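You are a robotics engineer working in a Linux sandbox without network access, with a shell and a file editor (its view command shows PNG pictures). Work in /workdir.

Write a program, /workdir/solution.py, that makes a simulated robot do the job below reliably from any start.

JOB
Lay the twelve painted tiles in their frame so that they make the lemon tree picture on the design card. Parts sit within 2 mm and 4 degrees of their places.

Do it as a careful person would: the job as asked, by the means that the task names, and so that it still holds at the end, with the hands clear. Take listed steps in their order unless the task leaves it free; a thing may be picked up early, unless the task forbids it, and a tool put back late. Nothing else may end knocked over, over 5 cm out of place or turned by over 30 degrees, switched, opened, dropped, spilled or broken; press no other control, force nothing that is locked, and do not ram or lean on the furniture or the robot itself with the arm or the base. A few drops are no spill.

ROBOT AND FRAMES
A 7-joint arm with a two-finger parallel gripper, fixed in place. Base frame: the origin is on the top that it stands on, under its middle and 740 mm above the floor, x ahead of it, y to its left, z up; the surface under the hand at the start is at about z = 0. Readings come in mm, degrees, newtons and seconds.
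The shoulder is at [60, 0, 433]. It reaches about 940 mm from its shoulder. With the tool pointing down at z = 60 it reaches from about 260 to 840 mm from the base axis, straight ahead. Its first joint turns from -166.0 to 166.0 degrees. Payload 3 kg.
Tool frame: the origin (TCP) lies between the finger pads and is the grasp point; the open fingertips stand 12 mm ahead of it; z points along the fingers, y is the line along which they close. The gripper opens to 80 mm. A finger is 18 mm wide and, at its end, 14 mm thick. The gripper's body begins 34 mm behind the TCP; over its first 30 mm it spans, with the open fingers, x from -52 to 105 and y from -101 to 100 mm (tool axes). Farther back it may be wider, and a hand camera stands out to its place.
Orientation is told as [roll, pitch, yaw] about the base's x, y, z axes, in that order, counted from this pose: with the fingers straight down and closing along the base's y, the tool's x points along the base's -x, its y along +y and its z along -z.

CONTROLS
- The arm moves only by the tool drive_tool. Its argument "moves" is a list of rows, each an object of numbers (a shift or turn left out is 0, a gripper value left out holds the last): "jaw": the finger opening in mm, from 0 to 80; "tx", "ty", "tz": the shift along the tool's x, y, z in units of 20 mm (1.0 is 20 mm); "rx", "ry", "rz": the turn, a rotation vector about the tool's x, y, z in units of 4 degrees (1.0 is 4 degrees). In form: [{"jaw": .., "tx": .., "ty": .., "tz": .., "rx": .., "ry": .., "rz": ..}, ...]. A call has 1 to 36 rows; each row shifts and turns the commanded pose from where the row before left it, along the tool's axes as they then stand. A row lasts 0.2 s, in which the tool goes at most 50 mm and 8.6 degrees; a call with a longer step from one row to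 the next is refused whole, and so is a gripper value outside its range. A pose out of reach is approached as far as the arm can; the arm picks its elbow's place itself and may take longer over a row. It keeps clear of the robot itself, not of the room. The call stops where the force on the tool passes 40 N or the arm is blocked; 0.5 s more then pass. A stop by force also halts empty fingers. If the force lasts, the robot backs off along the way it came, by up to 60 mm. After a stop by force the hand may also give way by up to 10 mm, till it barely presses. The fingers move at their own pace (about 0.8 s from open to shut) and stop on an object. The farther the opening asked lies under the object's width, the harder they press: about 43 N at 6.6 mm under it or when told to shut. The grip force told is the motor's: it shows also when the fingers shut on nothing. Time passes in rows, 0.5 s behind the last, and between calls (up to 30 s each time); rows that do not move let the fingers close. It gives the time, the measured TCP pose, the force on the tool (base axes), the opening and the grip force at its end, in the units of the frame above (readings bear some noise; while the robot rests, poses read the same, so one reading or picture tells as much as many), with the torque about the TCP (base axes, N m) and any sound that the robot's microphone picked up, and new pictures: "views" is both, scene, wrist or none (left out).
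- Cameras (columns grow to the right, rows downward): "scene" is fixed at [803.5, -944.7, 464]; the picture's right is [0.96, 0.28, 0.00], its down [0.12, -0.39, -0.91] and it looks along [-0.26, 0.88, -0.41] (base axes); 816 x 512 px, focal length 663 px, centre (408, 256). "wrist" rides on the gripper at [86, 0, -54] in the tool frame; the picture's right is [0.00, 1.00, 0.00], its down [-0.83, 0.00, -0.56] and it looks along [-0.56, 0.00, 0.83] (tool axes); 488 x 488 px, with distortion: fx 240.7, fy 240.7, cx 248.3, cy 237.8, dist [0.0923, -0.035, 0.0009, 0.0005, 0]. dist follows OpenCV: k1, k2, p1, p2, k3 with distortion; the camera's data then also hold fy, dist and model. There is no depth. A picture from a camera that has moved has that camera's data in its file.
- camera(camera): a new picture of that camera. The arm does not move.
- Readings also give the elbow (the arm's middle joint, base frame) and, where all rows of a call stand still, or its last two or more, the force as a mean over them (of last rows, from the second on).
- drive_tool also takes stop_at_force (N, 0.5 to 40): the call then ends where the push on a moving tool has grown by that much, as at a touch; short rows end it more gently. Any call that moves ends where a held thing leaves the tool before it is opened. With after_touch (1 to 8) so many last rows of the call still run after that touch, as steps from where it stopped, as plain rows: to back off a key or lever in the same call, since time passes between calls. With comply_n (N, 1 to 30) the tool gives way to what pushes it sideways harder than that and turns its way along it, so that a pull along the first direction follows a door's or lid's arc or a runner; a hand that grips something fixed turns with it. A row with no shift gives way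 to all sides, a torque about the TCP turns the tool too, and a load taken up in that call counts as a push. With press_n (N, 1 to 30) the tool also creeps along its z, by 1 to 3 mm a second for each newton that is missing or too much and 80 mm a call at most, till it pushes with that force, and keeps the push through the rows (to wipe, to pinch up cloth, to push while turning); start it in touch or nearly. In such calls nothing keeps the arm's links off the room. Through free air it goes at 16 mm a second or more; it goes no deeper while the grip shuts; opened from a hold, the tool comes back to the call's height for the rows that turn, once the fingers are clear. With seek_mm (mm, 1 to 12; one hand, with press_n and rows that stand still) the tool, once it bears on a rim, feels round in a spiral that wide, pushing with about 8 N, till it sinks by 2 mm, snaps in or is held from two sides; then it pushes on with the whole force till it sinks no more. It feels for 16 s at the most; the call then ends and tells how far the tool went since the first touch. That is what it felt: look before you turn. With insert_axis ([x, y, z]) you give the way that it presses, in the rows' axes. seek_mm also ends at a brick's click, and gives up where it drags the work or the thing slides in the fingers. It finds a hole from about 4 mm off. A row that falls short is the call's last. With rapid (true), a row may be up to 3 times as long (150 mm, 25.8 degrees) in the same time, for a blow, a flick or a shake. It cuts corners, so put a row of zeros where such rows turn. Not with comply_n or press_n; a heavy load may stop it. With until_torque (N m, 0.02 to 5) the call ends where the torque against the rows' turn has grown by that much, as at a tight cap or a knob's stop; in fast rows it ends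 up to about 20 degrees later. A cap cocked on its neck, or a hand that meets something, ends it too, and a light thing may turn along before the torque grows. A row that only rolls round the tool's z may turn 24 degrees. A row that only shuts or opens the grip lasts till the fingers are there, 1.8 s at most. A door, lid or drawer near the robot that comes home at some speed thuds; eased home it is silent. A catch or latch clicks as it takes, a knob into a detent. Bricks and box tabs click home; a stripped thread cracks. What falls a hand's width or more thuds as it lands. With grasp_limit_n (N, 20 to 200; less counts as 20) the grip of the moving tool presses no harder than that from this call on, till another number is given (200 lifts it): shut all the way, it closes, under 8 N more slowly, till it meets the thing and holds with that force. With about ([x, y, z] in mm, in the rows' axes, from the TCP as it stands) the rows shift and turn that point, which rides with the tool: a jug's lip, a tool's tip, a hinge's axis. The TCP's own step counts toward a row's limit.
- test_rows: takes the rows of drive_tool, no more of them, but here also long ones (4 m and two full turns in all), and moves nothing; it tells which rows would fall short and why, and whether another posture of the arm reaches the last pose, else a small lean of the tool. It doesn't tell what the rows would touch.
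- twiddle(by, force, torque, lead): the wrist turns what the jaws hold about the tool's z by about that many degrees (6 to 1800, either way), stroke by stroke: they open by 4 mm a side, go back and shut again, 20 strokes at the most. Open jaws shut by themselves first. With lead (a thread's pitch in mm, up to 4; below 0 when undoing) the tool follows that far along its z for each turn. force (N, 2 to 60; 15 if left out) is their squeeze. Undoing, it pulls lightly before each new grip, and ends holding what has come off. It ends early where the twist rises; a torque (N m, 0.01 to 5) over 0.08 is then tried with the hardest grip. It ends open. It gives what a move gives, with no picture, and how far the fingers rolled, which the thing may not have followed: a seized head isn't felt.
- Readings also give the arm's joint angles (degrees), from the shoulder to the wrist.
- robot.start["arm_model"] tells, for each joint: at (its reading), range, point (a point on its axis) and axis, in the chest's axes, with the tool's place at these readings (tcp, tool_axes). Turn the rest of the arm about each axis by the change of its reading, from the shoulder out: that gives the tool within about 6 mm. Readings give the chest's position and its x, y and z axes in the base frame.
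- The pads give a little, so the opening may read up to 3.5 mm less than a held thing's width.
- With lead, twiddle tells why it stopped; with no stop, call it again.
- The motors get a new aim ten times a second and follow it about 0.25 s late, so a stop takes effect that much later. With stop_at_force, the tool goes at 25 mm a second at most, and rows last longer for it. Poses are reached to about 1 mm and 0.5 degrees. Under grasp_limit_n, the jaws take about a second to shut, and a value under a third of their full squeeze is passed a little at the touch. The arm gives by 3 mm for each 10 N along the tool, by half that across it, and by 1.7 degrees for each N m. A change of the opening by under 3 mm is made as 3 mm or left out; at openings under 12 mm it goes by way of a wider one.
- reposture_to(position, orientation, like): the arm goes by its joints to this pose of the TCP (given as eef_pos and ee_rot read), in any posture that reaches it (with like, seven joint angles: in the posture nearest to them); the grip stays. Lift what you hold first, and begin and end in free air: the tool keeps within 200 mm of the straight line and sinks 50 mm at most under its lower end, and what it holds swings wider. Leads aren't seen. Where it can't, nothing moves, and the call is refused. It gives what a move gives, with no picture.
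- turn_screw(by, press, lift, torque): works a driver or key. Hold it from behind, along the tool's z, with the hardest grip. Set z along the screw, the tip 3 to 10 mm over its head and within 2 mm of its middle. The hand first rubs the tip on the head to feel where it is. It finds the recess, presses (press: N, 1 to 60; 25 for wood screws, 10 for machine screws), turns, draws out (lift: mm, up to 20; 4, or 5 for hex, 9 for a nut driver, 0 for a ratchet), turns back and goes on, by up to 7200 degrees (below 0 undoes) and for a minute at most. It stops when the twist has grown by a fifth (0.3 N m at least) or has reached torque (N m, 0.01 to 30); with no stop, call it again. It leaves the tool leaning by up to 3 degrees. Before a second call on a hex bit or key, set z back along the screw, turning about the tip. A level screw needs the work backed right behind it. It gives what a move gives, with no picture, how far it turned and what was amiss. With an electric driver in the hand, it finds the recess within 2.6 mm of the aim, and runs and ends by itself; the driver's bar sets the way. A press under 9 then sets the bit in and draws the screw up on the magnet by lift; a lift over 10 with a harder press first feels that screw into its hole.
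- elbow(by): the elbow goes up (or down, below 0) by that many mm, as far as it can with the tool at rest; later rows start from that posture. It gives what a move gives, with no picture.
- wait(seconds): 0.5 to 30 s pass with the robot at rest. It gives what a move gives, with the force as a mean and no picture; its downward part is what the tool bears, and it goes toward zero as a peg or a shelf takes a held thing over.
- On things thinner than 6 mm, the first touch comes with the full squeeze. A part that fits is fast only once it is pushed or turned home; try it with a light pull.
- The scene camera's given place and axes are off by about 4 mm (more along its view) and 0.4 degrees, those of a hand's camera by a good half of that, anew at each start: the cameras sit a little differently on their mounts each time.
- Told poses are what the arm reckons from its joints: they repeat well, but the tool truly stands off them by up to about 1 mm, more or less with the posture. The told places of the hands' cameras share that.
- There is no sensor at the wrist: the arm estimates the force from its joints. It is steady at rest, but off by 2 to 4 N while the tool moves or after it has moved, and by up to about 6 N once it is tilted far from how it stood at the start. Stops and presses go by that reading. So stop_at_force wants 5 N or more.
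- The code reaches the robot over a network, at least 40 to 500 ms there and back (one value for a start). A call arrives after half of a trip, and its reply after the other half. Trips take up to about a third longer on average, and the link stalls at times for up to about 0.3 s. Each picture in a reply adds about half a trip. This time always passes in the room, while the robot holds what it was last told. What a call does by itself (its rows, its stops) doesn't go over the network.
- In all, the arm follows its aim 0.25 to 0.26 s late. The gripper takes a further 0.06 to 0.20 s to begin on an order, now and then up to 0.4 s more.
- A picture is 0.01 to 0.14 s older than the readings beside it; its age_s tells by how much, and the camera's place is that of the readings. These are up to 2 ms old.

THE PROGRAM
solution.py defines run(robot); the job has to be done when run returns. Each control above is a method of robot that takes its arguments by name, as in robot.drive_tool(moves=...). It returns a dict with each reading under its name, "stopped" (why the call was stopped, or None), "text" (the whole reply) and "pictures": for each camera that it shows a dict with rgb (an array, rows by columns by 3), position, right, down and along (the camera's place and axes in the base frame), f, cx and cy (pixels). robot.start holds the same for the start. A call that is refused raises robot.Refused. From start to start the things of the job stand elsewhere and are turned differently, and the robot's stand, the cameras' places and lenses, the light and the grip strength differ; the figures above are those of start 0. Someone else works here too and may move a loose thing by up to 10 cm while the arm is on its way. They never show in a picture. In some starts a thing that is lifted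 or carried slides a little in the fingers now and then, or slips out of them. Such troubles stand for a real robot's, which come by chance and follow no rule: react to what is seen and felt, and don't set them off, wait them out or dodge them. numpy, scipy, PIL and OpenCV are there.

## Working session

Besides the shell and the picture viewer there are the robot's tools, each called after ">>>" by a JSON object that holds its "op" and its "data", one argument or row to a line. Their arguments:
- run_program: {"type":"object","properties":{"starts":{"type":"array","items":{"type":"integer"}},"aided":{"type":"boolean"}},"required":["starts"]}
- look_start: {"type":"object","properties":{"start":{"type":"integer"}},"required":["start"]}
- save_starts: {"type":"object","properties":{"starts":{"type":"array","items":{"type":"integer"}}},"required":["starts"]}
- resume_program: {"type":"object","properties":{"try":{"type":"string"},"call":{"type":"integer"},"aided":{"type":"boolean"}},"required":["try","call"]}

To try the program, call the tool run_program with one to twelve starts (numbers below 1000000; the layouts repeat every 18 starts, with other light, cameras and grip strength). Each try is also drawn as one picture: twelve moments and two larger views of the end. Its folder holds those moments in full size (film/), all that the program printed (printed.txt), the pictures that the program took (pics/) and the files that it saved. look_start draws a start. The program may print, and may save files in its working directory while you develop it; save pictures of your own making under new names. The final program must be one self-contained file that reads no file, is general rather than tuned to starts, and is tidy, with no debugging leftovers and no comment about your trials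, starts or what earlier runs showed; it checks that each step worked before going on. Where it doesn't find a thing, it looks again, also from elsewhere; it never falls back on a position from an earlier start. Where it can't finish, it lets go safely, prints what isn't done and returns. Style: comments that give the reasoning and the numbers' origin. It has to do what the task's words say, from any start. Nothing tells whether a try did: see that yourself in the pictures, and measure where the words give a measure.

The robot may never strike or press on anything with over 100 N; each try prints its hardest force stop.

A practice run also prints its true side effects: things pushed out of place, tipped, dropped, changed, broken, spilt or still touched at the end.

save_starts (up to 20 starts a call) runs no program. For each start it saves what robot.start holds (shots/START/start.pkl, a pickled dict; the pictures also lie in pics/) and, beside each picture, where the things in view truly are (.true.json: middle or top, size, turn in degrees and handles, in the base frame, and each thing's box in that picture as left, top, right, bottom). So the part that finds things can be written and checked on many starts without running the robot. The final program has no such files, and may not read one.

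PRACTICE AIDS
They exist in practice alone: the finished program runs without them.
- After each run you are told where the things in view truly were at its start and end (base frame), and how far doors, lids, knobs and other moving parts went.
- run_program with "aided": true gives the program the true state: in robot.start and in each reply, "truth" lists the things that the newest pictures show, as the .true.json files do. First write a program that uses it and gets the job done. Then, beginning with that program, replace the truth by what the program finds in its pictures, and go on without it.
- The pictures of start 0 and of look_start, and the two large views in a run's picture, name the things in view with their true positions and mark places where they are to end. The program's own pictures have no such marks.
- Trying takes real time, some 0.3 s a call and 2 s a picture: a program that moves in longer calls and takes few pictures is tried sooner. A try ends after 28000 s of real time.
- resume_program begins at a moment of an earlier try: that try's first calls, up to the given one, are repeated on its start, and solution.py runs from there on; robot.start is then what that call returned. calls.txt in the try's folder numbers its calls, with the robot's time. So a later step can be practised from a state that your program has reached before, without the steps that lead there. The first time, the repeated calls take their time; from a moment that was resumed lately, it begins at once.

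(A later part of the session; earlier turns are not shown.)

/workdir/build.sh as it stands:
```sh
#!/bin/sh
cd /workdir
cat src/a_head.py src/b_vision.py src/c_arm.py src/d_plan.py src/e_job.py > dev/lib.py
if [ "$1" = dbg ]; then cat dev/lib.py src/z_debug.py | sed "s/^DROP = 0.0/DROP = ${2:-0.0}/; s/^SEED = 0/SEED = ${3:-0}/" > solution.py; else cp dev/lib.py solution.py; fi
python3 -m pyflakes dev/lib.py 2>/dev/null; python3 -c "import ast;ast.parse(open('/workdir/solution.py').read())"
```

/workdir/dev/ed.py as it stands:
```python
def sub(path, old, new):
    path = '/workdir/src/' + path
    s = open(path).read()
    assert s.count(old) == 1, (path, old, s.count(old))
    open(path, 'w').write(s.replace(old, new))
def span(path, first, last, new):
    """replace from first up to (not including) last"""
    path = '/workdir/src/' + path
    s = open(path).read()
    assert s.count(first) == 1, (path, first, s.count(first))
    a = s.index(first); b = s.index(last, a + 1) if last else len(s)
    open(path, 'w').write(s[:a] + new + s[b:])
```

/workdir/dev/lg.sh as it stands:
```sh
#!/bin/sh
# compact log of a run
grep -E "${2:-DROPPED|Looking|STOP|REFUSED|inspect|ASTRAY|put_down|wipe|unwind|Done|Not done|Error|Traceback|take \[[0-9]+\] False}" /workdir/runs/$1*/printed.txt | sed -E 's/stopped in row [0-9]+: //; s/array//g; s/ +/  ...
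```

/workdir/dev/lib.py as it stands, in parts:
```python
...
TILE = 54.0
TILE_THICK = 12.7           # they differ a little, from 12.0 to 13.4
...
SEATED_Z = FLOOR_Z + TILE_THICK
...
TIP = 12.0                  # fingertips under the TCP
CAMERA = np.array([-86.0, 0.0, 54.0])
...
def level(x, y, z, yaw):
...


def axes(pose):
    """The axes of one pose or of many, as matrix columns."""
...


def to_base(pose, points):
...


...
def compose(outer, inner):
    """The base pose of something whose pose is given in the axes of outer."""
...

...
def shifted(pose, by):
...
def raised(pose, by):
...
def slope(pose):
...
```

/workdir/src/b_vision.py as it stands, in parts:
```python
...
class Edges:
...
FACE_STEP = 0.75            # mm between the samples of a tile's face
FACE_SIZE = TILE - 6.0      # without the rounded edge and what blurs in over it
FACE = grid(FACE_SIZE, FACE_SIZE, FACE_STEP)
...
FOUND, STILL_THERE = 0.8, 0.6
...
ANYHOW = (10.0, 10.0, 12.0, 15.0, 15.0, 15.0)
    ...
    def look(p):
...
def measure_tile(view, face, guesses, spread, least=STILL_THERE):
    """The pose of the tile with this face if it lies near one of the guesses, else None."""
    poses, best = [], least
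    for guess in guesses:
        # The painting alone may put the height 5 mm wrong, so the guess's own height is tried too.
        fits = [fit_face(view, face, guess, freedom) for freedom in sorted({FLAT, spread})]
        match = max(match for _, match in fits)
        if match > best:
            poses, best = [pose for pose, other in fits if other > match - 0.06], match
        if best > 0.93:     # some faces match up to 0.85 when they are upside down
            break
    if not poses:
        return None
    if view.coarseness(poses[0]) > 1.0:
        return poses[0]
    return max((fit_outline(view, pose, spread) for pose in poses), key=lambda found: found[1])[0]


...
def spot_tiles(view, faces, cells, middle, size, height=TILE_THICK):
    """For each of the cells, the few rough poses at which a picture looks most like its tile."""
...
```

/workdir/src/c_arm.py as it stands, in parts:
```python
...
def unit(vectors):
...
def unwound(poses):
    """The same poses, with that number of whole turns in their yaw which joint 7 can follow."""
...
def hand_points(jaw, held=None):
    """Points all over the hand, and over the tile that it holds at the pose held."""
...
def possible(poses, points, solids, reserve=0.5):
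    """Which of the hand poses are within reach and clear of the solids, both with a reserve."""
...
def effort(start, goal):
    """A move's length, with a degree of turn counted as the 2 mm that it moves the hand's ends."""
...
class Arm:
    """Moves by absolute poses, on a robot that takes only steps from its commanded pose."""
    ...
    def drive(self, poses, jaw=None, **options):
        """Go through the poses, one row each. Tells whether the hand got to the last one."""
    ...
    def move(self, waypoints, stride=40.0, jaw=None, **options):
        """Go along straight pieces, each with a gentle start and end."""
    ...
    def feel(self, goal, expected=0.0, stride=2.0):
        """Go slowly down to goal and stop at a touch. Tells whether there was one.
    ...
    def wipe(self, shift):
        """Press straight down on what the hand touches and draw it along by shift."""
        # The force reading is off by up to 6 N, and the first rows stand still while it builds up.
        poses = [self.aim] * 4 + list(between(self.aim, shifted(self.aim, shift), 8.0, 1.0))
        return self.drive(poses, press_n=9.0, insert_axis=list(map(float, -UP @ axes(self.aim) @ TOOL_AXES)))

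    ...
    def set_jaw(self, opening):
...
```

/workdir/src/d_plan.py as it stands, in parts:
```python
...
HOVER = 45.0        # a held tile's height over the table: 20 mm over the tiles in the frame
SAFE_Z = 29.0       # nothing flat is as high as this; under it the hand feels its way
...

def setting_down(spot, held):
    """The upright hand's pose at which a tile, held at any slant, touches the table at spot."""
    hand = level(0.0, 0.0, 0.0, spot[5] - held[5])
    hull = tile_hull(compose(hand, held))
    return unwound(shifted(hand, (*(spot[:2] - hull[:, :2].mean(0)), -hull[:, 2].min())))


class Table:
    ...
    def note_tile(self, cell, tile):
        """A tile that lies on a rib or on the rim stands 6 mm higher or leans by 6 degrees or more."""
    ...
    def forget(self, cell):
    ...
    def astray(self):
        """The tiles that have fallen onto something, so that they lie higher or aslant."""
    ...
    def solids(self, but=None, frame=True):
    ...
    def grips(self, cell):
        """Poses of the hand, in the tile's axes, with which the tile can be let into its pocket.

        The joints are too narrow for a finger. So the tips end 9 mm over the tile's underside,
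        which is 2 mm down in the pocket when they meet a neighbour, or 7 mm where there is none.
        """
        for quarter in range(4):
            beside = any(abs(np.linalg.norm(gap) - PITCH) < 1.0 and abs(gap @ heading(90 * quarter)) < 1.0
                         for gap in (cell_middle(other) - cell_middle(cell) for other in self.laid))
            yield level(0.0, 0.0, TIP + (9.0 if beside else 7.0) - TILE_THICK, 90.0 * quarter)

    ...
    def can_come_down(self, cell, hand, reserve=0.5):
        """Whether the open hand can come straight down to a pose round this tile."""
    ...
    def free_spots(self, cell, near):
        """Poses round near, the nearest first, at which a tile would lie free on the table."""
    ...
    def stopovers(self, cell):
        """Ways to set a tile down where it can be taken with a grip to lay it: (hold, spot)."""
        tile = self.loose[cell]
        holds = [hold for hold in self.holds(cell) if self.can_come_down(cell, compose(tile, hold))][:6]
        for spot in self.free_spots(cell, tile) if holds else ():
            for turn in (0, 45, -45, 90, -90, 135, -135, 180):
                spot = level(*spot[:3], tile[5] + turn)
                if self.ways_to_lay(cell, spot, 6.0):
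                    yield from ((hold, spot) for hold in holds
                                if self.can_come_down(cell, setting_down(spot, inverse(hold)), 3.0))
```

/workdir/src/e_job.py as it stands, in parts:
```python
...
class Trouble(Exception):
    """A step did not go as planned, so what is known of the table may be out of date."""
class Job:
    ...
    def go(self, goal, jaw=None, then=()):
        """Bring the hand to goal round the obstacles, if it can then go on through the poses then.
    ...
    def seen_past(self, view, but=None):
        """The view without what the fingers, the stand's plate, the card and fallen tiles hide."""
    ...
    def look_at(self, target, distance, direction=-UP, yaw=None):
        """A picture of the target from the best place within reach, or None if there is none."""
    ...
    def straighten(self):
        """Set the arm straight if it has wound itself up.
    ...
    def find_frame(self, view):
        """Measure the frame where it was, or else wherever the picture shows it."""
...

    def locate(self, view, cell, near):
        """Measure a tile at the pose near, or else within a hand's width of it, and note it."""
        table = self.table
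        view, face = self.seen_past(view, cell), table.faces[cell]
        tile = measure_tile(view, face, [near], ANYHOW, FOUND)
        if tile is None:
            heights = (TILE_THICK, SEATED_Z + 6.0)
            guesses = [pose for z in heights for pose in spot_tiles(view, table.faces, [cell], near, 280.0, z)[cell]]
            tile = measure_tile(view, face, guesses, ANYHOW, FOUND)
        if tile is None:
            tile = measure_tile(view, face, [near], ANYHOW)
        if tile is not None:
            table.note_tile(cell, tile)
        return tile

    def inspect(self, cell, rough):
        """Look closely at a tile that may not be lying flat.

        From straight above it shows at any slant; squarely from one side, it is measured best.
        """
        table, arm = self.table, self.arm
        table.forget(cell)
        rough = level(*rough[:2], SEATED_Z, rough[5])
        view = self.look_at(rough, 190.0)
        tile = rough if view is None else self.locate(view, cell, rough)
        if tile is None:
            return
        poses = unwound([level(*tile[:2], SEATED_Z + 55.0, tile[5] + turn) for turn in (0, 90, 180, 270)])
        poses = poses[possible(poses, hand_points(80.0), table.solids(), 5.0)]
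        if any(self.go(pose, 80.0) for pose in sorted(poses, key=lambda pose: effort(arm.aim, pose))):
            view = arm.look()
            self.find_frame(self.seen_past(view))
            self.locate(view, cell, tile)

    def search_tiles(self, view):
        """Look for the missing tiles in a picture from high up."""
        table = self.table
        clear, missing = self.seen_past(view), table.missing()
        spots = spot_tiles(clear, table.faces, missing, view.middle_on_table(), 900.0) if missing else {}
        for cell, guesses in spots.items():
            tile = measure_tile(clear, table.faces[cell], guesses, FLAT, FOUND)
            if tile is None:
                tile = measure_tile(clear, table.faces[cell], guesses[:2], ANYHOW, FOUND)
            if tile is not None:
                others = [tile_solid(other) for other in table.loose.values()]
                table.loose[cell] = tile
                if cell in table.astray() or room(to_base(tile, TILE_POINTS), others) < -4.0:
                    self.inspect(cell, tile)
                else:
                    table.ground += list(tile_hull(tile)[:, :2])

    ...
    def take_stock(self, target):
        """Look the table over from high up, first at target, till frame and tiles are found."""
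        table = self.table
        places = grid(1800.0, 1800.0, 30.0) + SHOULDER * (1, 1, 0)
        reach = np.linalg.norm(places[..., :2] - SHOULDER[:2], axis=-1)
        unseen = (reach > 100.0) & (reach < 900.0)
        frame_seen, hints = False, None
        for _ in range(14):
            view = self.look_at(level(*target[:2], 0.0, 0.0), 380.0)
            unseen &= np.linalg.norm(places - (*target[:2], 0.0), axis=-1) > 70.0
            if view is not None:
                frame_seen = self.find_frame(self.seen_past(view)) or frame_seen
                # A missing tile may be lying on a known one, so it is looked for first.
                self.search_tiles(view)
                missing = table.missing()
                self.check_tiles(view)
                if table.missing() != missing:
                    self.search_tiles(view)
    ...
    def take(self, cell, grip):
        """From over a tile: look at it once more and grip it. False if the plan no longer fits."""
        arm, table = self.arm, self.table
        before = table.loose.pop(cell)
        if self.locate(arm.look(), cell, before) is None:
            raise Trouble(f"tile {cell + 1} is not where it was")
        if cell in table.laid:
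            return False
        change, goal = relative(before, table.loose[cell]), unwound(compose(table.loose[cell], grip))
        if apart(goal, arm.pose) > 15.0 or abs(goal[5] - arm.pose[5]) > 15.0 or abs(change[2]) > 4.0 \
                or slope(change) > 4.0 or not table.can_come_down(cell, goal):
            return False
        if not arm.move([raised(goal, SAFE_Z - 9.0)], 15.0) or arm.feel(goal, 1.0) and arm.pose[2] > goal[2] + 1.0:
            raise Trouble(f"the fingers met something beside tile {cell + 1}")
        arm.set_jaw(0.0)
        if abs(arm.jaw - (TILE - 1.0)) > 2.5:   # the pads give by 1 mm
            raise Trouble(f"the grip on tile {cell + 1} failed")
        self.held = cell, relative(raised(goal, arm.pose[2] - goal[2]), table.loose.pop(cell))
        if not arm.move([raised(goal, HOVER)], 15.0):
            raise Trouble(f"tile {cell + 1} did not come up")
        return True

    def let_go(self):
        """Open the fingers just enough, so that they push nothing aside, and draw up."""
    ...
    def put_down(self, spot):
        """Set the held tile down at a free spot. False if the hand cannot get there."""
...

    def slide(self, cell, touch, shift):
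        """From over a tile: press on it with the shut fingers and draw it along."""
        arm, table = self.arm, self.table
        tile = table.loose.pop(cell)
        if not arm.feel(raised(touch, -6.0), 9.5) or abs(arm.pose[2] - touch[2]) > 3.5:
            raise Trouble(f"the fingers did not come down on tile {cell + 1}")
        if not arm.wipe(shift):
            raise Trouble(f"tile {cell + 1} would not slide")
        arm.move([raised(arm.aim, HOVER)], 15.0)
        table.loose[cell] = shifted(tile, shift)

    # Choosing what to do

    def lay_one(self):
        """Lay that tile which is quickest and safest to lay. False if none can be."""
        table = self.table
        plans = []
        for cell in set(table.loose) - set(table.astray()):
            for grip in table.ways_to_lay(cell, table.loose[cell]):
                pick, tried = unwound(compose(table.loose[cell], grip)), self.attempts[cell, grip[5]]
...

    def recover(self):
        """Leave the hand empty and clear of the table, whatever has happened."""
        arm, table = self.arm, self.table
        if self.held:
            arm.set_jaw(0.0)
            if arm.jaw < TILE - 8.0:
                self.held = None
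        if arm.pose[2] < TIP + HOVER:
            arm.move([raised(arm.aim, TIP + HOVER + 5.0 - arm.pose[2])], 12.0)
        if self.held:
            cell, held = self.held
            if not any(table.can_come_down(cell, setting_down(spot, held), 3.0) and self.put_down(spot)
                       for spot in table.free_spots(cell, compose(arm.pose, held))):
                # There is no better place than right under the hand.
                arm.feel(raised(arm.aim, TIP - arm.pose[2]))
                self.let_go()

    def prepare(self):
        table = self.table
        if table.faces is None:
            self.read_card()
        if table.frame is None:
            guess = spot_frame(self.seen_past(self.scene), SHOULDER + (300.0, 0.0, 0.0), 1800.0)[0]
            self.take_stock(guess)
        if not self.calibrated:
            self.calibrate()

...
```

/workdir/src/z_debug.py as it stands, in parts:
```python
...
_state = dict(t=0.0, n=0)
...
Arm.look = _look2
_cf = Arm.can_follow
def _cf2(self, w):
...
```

```bash
cd /workdir && cat > dev/e2.py <<'E'
from ed import *
V='b_vision.py';P='d_plan.py';A='c_arm.py';J='e_job.py'
sub(V,'FACE_SIZE = TILE - 6.0 ','FACE_SIZE = TILE - 4.0 ')
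sub(V,'''        if best > 0.93:     # some faces match up to 0.85 when they are upside down
''','''        if best > 0.93:     # the sun still matches by up to 0.9 when it is a quarter turn off
''')
span(J,'    def locate(','    def search_tiles','''    def locate(self, view, cell, near):
        """Measure a tile at the pose near, or within a hand's width of it, and note it."""
        table = self.table
        view, face = self.seen_past(view, cell), table.faces[cell]

        def guesses():
            yield near
            for height in (TILE_THICK, SEATED_Z + 6.0):
                yield from spot_tiles(view, table.faces, [cell], near, 280.0, height)[cell]

        tile = measure_tile(view, face, guesses(), ANYHOW, FOUND)
        if tile is None:
            tile = measure_tile(view, face, [near], ANYHOW)
        if tile is not None:
            table.note_tile(cell, tile)
        return tile

    def inspect(self, cell, rough):
        """Look closely at a tile that may not be lying flat.

        From straight above it shows at any slant; squarely from one side, it is measured best.
        """
        table, arm = self.table, self.arm
        table.forget(cell)
        rough = level(*rough[:2], SEATED_Z, rough[5])
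        view = self.look_at(rough, 190.0)
        tile = rough if view is None else self.locate(view, cell, rough)
        if tile is None or view is not None and cell not in table.astray():
            return
        poses = unwound([level(*tile[:2], SEATED_Z + 55.0, tile[5] + turn) for turn in (0, 90, 180, 270)])
        poses = poses[possible(poses, hand_points(80.0), table.solids(), 5.0)]
        if any(shows_face(pose, tile) and self.go(pose, 80.0)
               for pose in sorted(poses, key=lambda pose: effort(arm.aim, pose))):
            view = arm.look()
            self.find_frame(self.seen_past(view))
            self.locate(view, cell, tile)

''')
sub(J,'''        if tile is None or view is not None and cell not in table.astray():
''','''        if tile is None or cell in table.loose and cell not in table.astray():
''')
sub(P,'''def setting_down(''','''def shows_face(hand, tile):
    """Whether the hand's camera sees a tile's face within 60 degrees of square on."""
    return unit(to_base(hand, CAMERA) - tile[:3]) @ axes(tile)[:, 2] > 0.5


def setting_down(''')
sub(P,'''        holds = [hold for hold in self.holds(cell) if self.can_come_down(cell, compose(tile, hold))][:6]
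''','''        holds = [hold for hold in self.holds(cell) if self.can_come_down(cell, compose(tile, hold))]
        holds = sorted(holds, key=lambda hold: not shows_face(raised(compose(tile, hold), HOVER), tile))[:6]
''')
sub(P,'''which is 2 mm down in the pocket when they meet a neighbour, or 7 mm where there is none.''',
      '''which is 2 mm down in the pocket when they meet a neighbour. Without one, they end 4 mm over
        it, which does the same when they meet the rim.''')
sub(P,'(9.0 if beside else 7.0)','(9.0 if beside else 4.0)')
sub(J,'''        before = table.loose.pop(cell)
        if self.locate(arm.look(), cell, before) is None:''','''        before = table.loose[cell]
        if shows_face(arm.pose, before) and self.locate(arm.look(), cell, before) is None:''')
sub(J,'raised(goal, SAFE_Z - 9.0)], 15.0) or arm.feel','raised(goal, TILE_THICK + 7.0)], 15.0) or arm.feel')
span(J,'    def slide(self','    # Choosing what to do','''    def slide(self, cell, touch, shift):
        """From over a tile: press on it with the shut fingers and draw it along."""
        arm, table = self.arm, self.table
        tile = table.loose[cell]
        play = 3.5 + 14.0 * np.tan(np.radians(slope(tile)))     # on a slope, the tips' edge touches first
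        if not arm.feel(raised(touch, -6.0), 6.0 + play) or abs(arm.pose[2] - touch[2]) > play:
            raise Trouble(f"the fingers did not come down on tile {cell + 1}")
        arm.wipe(shift)
        table.loose[cell] = shifted(tile, (arm.pose - touch)[:3] * (1, 1, 0))
        arm.move([raised(arm.aim, HOVER)], 15.0)

''')
sub(A,'''        return self.drive(poses, press_n''','''        self.drive(poses, press_n''')
span(J,'    def recover(','    def prepare','''    def recover(self):
        """Leave the hand empty and clear of the table, whatever has happened."""
        arm, table = self.arm, self.table
        if self.held:
            arm.set_jaw(0.0)
        if arm.pose[2] < TIP + HOVER:
            arm.move([raised(arm.aim, TIP + HOVER + 5.0 - arm.pose[2])], 12.0)
        if not self.held:
            return
        cell, held = self.held
        tile = compose(arm.pose, held)
        if arm.jaw < TILE - 8.0:    # it has slipped out
            self.held = None
            self.inspect(cell, tile)
        elif not any(table.can_come_down(cell, setting_down(spot, held), 3.0) and self.put_down(spot)
                     for spot in table.free_spots(cell, tile)):
            arm.feel(raised(arm.aim, TIP - arm.pose[2]))    # there is no better place than under the hand
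            self.let_go()

''')
sub(J,'''        for _ in range(14):
            view = self.look_at(level''','''        for _ in range(14):
            self.straighten()
            view = self.look_at(level''')
Z='z_debug.py'
sub(Z,'_cf = Arm.can_follow','''_drive = Arm.drive
def _drive2(self, poses, jaw=None, **o):
    r = _drive(self, poses, jaw, **o)
    if not r and not o and not _state["reply"]["stopped"]: print("    SHORT", poses[-1], self.pose, np.round(self.joints), _state["reply"]["text"][:300])
    return r
Arm.drive = _drive2
_cf = Arm.can_follow''')
E
cd dev && python3 e2.py && cd .. && sed -i 's/DROPPED|Looking/DROPPED|SHORT|Looking/; s/|put_down|wipe|unwind|/|wipe|/; s/|inspect|ASTRAY|/|inspect|/' dev/lg.sh && ./build.sh dbg 0.4
```

```text
(no output)
```

>>> {"op": "run_program", "data": {
  "starts": [9,10,11]
}}

```text
start 9: the program ran to its end; ended at 1053 s after 576 calls; force stops 0; side effects: none; picture: runs/017_start9/film.png
truly, at the start (base frame, mm): tile frame middle [288.0, -364.0, 10.0], turned -85.0 degrees; painted tile middle [241.0, -652.0, 6.0], turned 31.0 degrees; painted tile middle [177.0, -79.0, 6.0], turned -77.0 degrees; painted tile middle [119.0, -716.0, 6.0], turned 89.0 degrees; painted tile middle [80.0, -201.0, 6.0], turned -77.0 degrees; painted tile middle [105.0, -324.0, 6.0], turned -177.0 degrees; painted tile middle [330.0, -698.0, 6.0], turned 154.0 degrees; painted tile middle [181.0, -160.0, 6.0], turned -16.0 degrees; painted tile middle [364.0, -170.0, 6.0], turned 86.0 degrees; painted tile middle [94.0, -629.0, 7.0], turned 165.0 degrees; painted tile middle [522.0, -152.0, 7.0], turned -99.0 degrees; painted tile middle [464.0, -700.0, 7.0], turned -41.0 degrees; painted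 tile middle [372.0, -88.0, 7.0], turned -94.0 degrees; design card middle [542.0, -429.0, 133.0], turned -91.0 degrees
truly, at the end (base frame, mm): tile frame middle [288.0, -364.0, 10.0], turned -85.0 degrees; painted tile middle [339.0, -273.0, 18.0], turned -85.0 degrees; painted tile middle [344.0, -331.0, 18.0], turned -85.0 degrees; painted tile middle [348.0, -388.0, 18.0], turned -85.0 degrees; painted tile middle [353.0, -446.0, 18.0], turned -86.0 degrees; painted tile middle [282.0, -278.0, 18.0], turned -85.0 degrees; painted tile middle [286.0, -336.0, 18.0], turned -85.0 degrees; painted tile middle [291.0, -393.0, 18.0], turned -85.0 degrees; painted tile middle [129.0, -362.0, 6.0], turned -82.0 degrees; painted tile middle [224.0, -282.0, 19.0], turned -86.0 degrees; painted tile middle [228.0, -340.0, 19.0], turned -85.0 degrees; painted tile middle [233.0, -397.0, 19.0], turned -85.0 degrees; painted tile middle [237.0, -455.0, 19.0], turned -85.0 degrees
[ 343.5 -330.7   82.3    0.3    0.9    5.1] q [-63  31   8 142 -32   9 -30]
  [977s] locate [1] [ 344.3 -331.1   24.3   -0.8   -0.1  -85. ] ('SEAT', array([-0. ,  0.1, -0.4, -0.8, -0.1,  0.1]))
    [981s] look 100 at [ 231.5 -364.9  298.    -0.1   -0.2    0.1] q [-87 -13  24 154   9  38 -71]
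  [981s] find_frame [] True [ 287.4 -364.6   18.     0.    -0.   -85.3]
  [981s] search_tiles [] None [7]
    [991s] look 101 at [ -34.4 -346.6  298.8    0.     0.   -29.7] q [-110  -20    5  162    3   38  -77]
  [991s] find_frame [] True [ 288.1 -363.3   18.     0.    -0.   -85.3]
  [991s] search_tiles [] None [7]
    [996s] look 102 at [ 406.6 -502.3  384.9   -0.1    0.4  -15.2] q [-86  16  33 108 -10  60 -33]
  [996s] find_frame [] True [ 286.8 -364.9   18.     0.    -0.   -85.2]
  [996s] search_tiles [] None [7]
    [1002s] look 103 at [ 477.5 -193.8  298.1   -0.4    0.1   29.8] q [-69  -4  45 144   4  39 -58]
  [1002s] find_frame [] False [ 286.8 -364.9   18.     0.    -0.   -85.2]
  [1002s] search_tiles [] None [7]
    [1007s] look 104 at [ 445.8 -643.2  296.1    0.1    0.    29.9] q [-77  48  27  71 -22  66 -79]
  [1007s] find_frame [] True [ 286.5 -364.4   18.     0.    -0.   -85.2]
  [1007s] search_tiles [] None [7]
    [1012s] look 105 at [  94.9 -775.2  297.5   -0.1   -0.1   45.1] q [-101   54   24   58  -20   71 -125]
  [1012s] find_frame [] True [ 286.3 -363.4   18.     0.     0.   -85.4]
  [1012s] search_tiles [] None [7]
    [1018s] look 106 at [239.6 -43.9 394.    4.3  19.5   0.7] q [-65 -76  45 164  30 103 -55]
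  [1018s] find_frame [] True [ 287.5 -364.9   18.     0.     0.   -85.3]
  [1018s] search_tiles [] None [7]
    [1024s] look 107 at [ 416.2 -316.3  297.5    0.1    0.2  -29.9] q [-132  -35   90  138   46   53  -44]
  [1024s] find_frame [] True [ 287.2 -365.1   18.    -0.    -0.   -85.2]
  [1024s] search_tiles [] None [7]
    [1035s] look 108 at [ 714.4 -415.5  298.3   -0.1    0.   134.8] q [ -51   57   34   58  -29   73 -156]
  [1035s] find_frame [] False [ 287.2 -365.1   18.    -0.    -0.   -85.2]
  [1035s] search_tiles [] None [7]
    [1042s] look 109 at [-140.7 -201.3  384.3    0.    -0.2   45.3] q [-129  -48   -6  167   -5   61 -176]
  [1042s] find_frame [] True [ 286.9 -362.8   18.     0.     0.   -85.3]
  [1042s] search_tiles [] None [7]
  [1047s] unwind [] None [-130.  -12.   -5.  141.   -1.   51. -179.]
  [1053s] unwind [] None [-133.  -12.   -2.  142.   -0.   51.  -45.]
Not done: tiles [8] (counted row by row) are not in their places.

start 10: the program ran to its end; ended at 955 s after 520 calls; force stops 0; side effects: none; picture: runs/017_start10/film.png
truly, at the start (base frame, mm): tile frame middle [537.0, -155.0, 10.0], turned -45.0 degrees; painted tile middle [829.0, -225.0, 6.0], turned 42.0 degrees; painted tile middle [265.0, 6.0, 6.0], turned -21.0 degrees; painted tile middle [733.0, -468.0, 6.0], turned 51.0 degrees; painted tile middle [374.0, -243.0, 6.0], turned 128.0 degrees; painted tile middle [722.0, -248.0, 6.0], turned -162.0 degrees; painted tile middle [433.0, -365.0, 6.0], turned 155.0 degrees; painted tile middle [316.0, -80.0, 6.0], turned -153.0 degrees; painted tile middle [320.0, 124.0, 6.0], turned 49.0 degrees; painted tile middle [666.0, -405.0, 7.0], turned 147.0 degrees; painted tile middle [474.0, 69.0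, 7.0], turned 18.0 degrees; painted tile middle [763.0, -341.0, 7.0], turned -100.0 degrees; painted tile middle [398.0, -13.0, 7.0], turned -59.0 degrees
truly, at the end (base frame, mm): tile frame middle [537.0, -155.0, 10.0], turned -45.0 degrees; painted tile middle [517.0, -53.0, 18.0], turned -45.0 degrees; painted tile middle [558.0, -94.0, 18.0], turned -45.0 degrees; painted tile middle [599.0, -135.0, 18.0], turned -45.0 degrees; painted tile middle [640.0, -175.0, 18.0], turned -45.0 degrees; painted tile middle [476.0, -93.0, 18.0], turned -45.0 degrees; painted tile middle [517.0, -135.0, 18.0], turned -45.0 degrees; painted tile middle [558.0, -176.0, 18.0], turned -45.0 degrees; painted tile middle [599.0, -217.0, 18.0], turned -45.0 degrees; painted tile middle [435.0, -135.0, 19.0], turned -45.0 degrees; painted tile middle [476.0, -176.0, 19.0], turned -45.0 degrees; painted tile middle [517.0, -217.0, 19.0], turned -45.0 degrees; painted tile middle [559.0, -258.0, 19.0], turned -45.0 degrees; design card middle [723.0, 38.0, 133.0], turned -47.0 degrees
 -381.6   72.     0.5  -25.5  -34.7] [ 695.6 -380.1   65.4    0.7  -25.1  -34.8] [-24.  62.  -6.  89.  22.   4. -12.] time: 875.6
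eef_pos: [695.6, -380.1, 65.4]
ee_rot: [0.7, -25.1, -34.8]
ft_force: [-1.6, 1.1, -0.4]
moment: [-0.1, -0.22, -0.33]
gripper_width: 0.0
grip_force: 26.2
joint angles: [-23.5, 61.8, -5.8, 89.2, 21.9, 4.5, -11.9]
elbow: [348.0, -133.8, 510.0]
joints allow a turn about the tool's z of: [160.
    [881s] look 78 at [ 693.7 -403.2   65.5   -0.1    0.3   50.4] q [-36  69   5  64  -7  48 -80]
  [881s] locate [2] [ 692.9 -400.8   12.9   -0.2    0.6   50.3] 
  [886s] feel [] False ('take', 'off', array([-0.1,  0.3, -0.1,  0.1, -0.1,  0.1]), 'held', None)
  [890s] take [2] True (53.0, array([0. , 0. , 8.3, 0. , 0. , 0. ]))
  DROPPED 2 [-138.3 -114.     0.     0.     0.   263.9]
Looking again: test drop.
    [903s] look 79 at [ 351.7 -151.3  147.1    0.2    0.1 -120.4] q [  5  11 -22 164  41   7  63]
  [903s] locate [2] [ 340.6 -137.8   12.8   -0.8    0.8  197.8] 
  [903s] inspect [2] None (11, {})
    [908s] look 80 at [ 373.5  -83.   298.2    0.1   -0.4 -105.1] q [ 16 -31 -36 167 -27  43 110]
  [908s] find_frame [] True [ 537.5 -156.9   18.    -0.    -0.   -45.2]
  [908s] search_tiles [] None []
  [914s] unwind [] None [-20. -12.   4. 141.   2.  51.  89.]
  [921s] unwind [] None [-15. -12.   1. 141.   0.  52. -45.]
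    [925s] look 81 at [ 340.7 -138.2   65.8   -0.2    0.2   18.2] q [-26  30   1 163   4 -13 -48]
  [925s] locate [2] [ 340.8 -137.3   13.3    1.     0.   198.3] 
  [930s] feel [] False ('take', 'off', array([ 0.1,  0.2, -0.6,  0. , -0.2, -0.1]), 'held', None)
  [934s] take [2] True (53.0, array([  0. ,   0. ,   8.3,   0. ,   0. , 180. ]))
    [939s] look 82 at [ 564.2 -101.8   66.4   -0.1   -0.2  134.9] q [ -33   41   16  127  -37   17 -120]
  [939s] find_frame [] True [ 535.9 -155.9   18.    -0.    -0.   -45.3]
  [946s] feel [] True ('put_in', 'off', array([0.4, 0.2, 6.1, 0.2, 0.2, 0.4]), 'held', array([  0.5,   0.2,  -7.9,   0. ,   0. , 179.6]))
    [950s] look 83 at [ 598.3 -135.8   80.6    0.2    0.2  135.4] q [ -36   42   18  120  -34   23 -126]
  [950s] locate [2] [ 598.2 -135.4   24.2   -0.3    0.9  -45.2] ('SEAT', array([ 0.2,  0.7, -0.5, -0.3,  0.9,  0.2]))
    [955s] look 84 at [ 584.3 -185.   298.4   -0.2   -0.1  149.9] q [ -58   15   40  125  -13   45 -160]
  [955s] find_frame [] True [ 537.3 -155.6   18.    -0.    -0.   -45.3]
  [955s] search_tiles [] None []
Done: all twelve tiles lie in the frame as on the card.

start 11: the program ran to its end; ended at 1159 s after 607 calls; force stops 0; side effects: none; picture: runs/017_start11/film.png
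truly, at the start (base frame, mm): tile frame middle [220.0, -440.0, 10.0], turned -90.0 degrees; painted tile middle [284.0, -639.0, 6.0], turned -12.0 degrees; painted tile middle [102.0, -243.0, 6.0], turned -73.0 degrees; painted tile middle [338.0, -737.0, 6.0], turned -19.0 degrees; painted tile middle [195.0, -225.0, 6.0], turned 19.0 degrees; painted tile middle [63.0, -619.0, 6.0], turned 67.0 degrees; painted tile middle [253.0, -783.0, 6.0], turned -170.0 degrees; painted tile middle [15.0, -340.0, 6.0], turned -61.0 degrees; painted tile middle [424.0, -162.0, 6.0], turned -120.0 degrees; painted tile middle [170.0, -667.0, 7.0], turned 164.0 degrees; painted tile middle [250.0, -2.0, 7.0], turned 86.0 degrees; painted tile middle [88.0, -760.0, 7.0], turned -138.0 degrees; painted tile middle [369.0, -336.0, 7.0], turned 6.0 degrees; design card middle [511.0, -458.0, 133.0], turned -90.0 degrees
truly, at the end (base frame, mm): tile frame middle [220.0, -440.0, 10.0], turned -90.0 degrees; painted tile middle [278.0, -353.0, 18.0], turned -90.0 degrees; painted tile middle [278.0, -412.0, 18.0], turned -90.0 degrees; painted tile middle [277.0, -469.0, 18.0], turned -90.0 degrees; painted tile middle [278.0, -528.0, 18.0], turned -90.0 degrees; painted tile middle [220.0, -353.0, 18.0], turned -90.0 degrees; painted tile middle [219.0, -411.0, 18.0], turned -90.0 degrees; painted tile middle [220.0, -469.0, 18.0], turned -90.0 degrees; painted tile middle [219.0, -527.0, 18.0], turned -90.0 degrees; painted tile middle [161.0, -353.0, 19.0], turned -90.0 degrees; painted tile middle [162.0, -411.0, 19.0], turned -90.0 degrees; painted tile middle [162.0, -469.0, 19.0], turned -90.0 degrees; painted tile middle [162.0, -527.0, 19.0], turned -90.0 degrees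; design card middle [511.0, -458.0, 133.0], turned -90.0 degrees
]
  [1074s] locate [5] [ 216.6 -410.7   29.1   -6.3   -0.1  271.6] ASTRAY
  [1074s] inspect [5] None (10, {5: array([-0.3, -4.9,  4.4, -6.3, -0.1,  1.9])})
    [1079s] look 97 at [ 154.3 -415.9  297.9   -0.1    0.1   -0. ] q [-79  -8   2 150   0  38 -77]
  [1079s] find_frame [] True [ 219.5 -439.9   18.    -0.    -0.   -90.2]
  [1079s] search_tiles [] None []
  [1091s] feel [] True ('slide', 'off', array([ 0.3, -0.5,  6.6, -0.3, -0.2,  0.2]), 'held', None)
  [1093s] wipe [] None (array([ 5.9, -0.1,  0. ]), array([ 235.6, -411.1,   37.1,   -0.1,   -0.3,  -67.5]), [-1.7, -0.6, 0.4])
    [1098s] look 98 at [ 227.  -424.4  145.5    0.3    0.   -60. ] q [-65  20  -2 144   5  16 -12]
  [1098s] locate [5] [ 220.5 -411.8   24.7    0.6    0.1  -90. ] ('SEAT', array([0.9, 0.8, 0. , 0.6, 0.1, 0.2]))
    [1102s] look 99 at [ 220.2 -411.7   79.    -0.2   -0.2  -90.1] q [-61  32  -4 143  17   6   9]
  [1102s] find_frame [] True [ 220.4 -440.6   18.    -0.    -0.   -90.2]
  [1102s] locate [5] [ 220.3 -410.6   26.    -0.3   -0.2  -90.3] ('SEAT', array([-1. , -0.2,  1.3, -0.3, -0.2, -0.1]))
  [1102s] inspect [5] None (11, {})
  [1115s] feel [] True ('slide', 'off', array([-0.5, -0.5,  6.7, -0.1,  0.1, -0. ]), 'held', None)
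  [1121s] wipe [] None (array([ 109.6, -109.6,    0. ]), array([ 363. , -106.1,   29. ,    5.2,   24.8,   -2. ]), [-8.5, 3.1, 11.6])
    [1127s] look 100 at [ 356.6 -110.2   64.2    0.3    0.1   -3.6] q [-20  30  -2 162  -6 -12 -12]
  [1127s] locate [9] [ 359.  -108.5   14.3   -0.2   -0.2   86.3] 
  [1132s] feel [] False ('take', 'off', array([ 0.5, -1.1, -0.1,  0. , -0.2,  0.1]), 'held', None)
  [1136s] take [9] True (52.9, array([  0. ,   0. ,   8.3,   0. ,   0. , 270. ]))
    [1143s] look 101 at [ 111.6 -410.3   65.6    0.4    0.2 -180.1] q [-72  33  -2 145  39   2  67]
  [1143s] find_frame [] True [ 220.  -440.3   17.5    0.    -0.1  -90.2]
  [1149s] feel [] True ('put_in', 'off', array([ 0.4, -0.3,  6.7, -0.1, -0.2, -0. ]), 'held', array([ 0.5,  0.1, -8.1,  0. ,  0. , 89.9]))
    [1153s] look 102 at [ 162.7 -410.9   81.7   -0.1   -0.2 -180.1] q [-59  31  -9 144  39   7  75]
  [1153s] locate [9] [ 162.4 -410.9   25.8    0.3   -0.1  -89.9] ('SEAT', array([-0.1,  0.2,  1.6,  0.3, -0.1,  0.3]))
    [1158s] look 103 at [ 268.5 -412.3  298.4   -0.1    0.4 -150.4] q [-32  -3 -32 144  -2  39  88]
  [1158s] find_frame [] True [ 219.5 -439.4   18.    -0.    -0.   -90.3]
  [1158s] search_tiles [] None []
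Done: all twelve tiles lie in the frame as on the card.
```

```bash
cd /workdir; ls; ls runs | tail -20; wc -l src/*.py; cat dev/lg.sh; cat build.sh
```

```text
build.sh
dev
pics
runs
shots
solution.py
src
src_bak1
src_bak2
start0
006_start0
007_start0
008_start0
009_start0
010_start0
011_start0
012_start0
013_start0
014_start0
015_start1
015_start2
015_start3
015_start4
015_start5
015_start6
016_start7
016_start8
017_start10
017_start11
017_start9
  171 src/a_head.py
  473 src/b_vision.py
  315 src/c_arm.py
  202 src/d_plan.py
  503 src/e_job.py
   66 src/z_debug.py
 1730 total
#!/bin/sh
# compact log of a run
grep -E "${2:-DROPPED|SHORT|Looking|STOP|REFUSED|inspect|wipe|Done|Not done|Error|Traceback|take \[[0-9]+\] False}" /workdir/runs/$1*/printed.txt | sed -E 's/stopped in row [0-9]+: //; s/array//g; s/ +/ /g' | cut -c1-170
#!/bin/sh
cd /workdir
cat src/a_head.py src/b_vision.py src/c_arm.py src/d_plan.py src/e_job.py > dev/lib.py
if [ "$1" = dbg ]; then cat dev/lib.py src/z_debug.py | sed "s/^DROP = 0.0/DROP = ${2:-0.0}/; s/^SEED = 0/SEED = ${3:-0}/" > solution.py; else cp dev/lib.py solution.py; fi
python3 -m pyflakes dev/lib.py 2>/dev/null; python3 -c "import ast;ast.parse(open('/workdir/solution.py').read())"
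```

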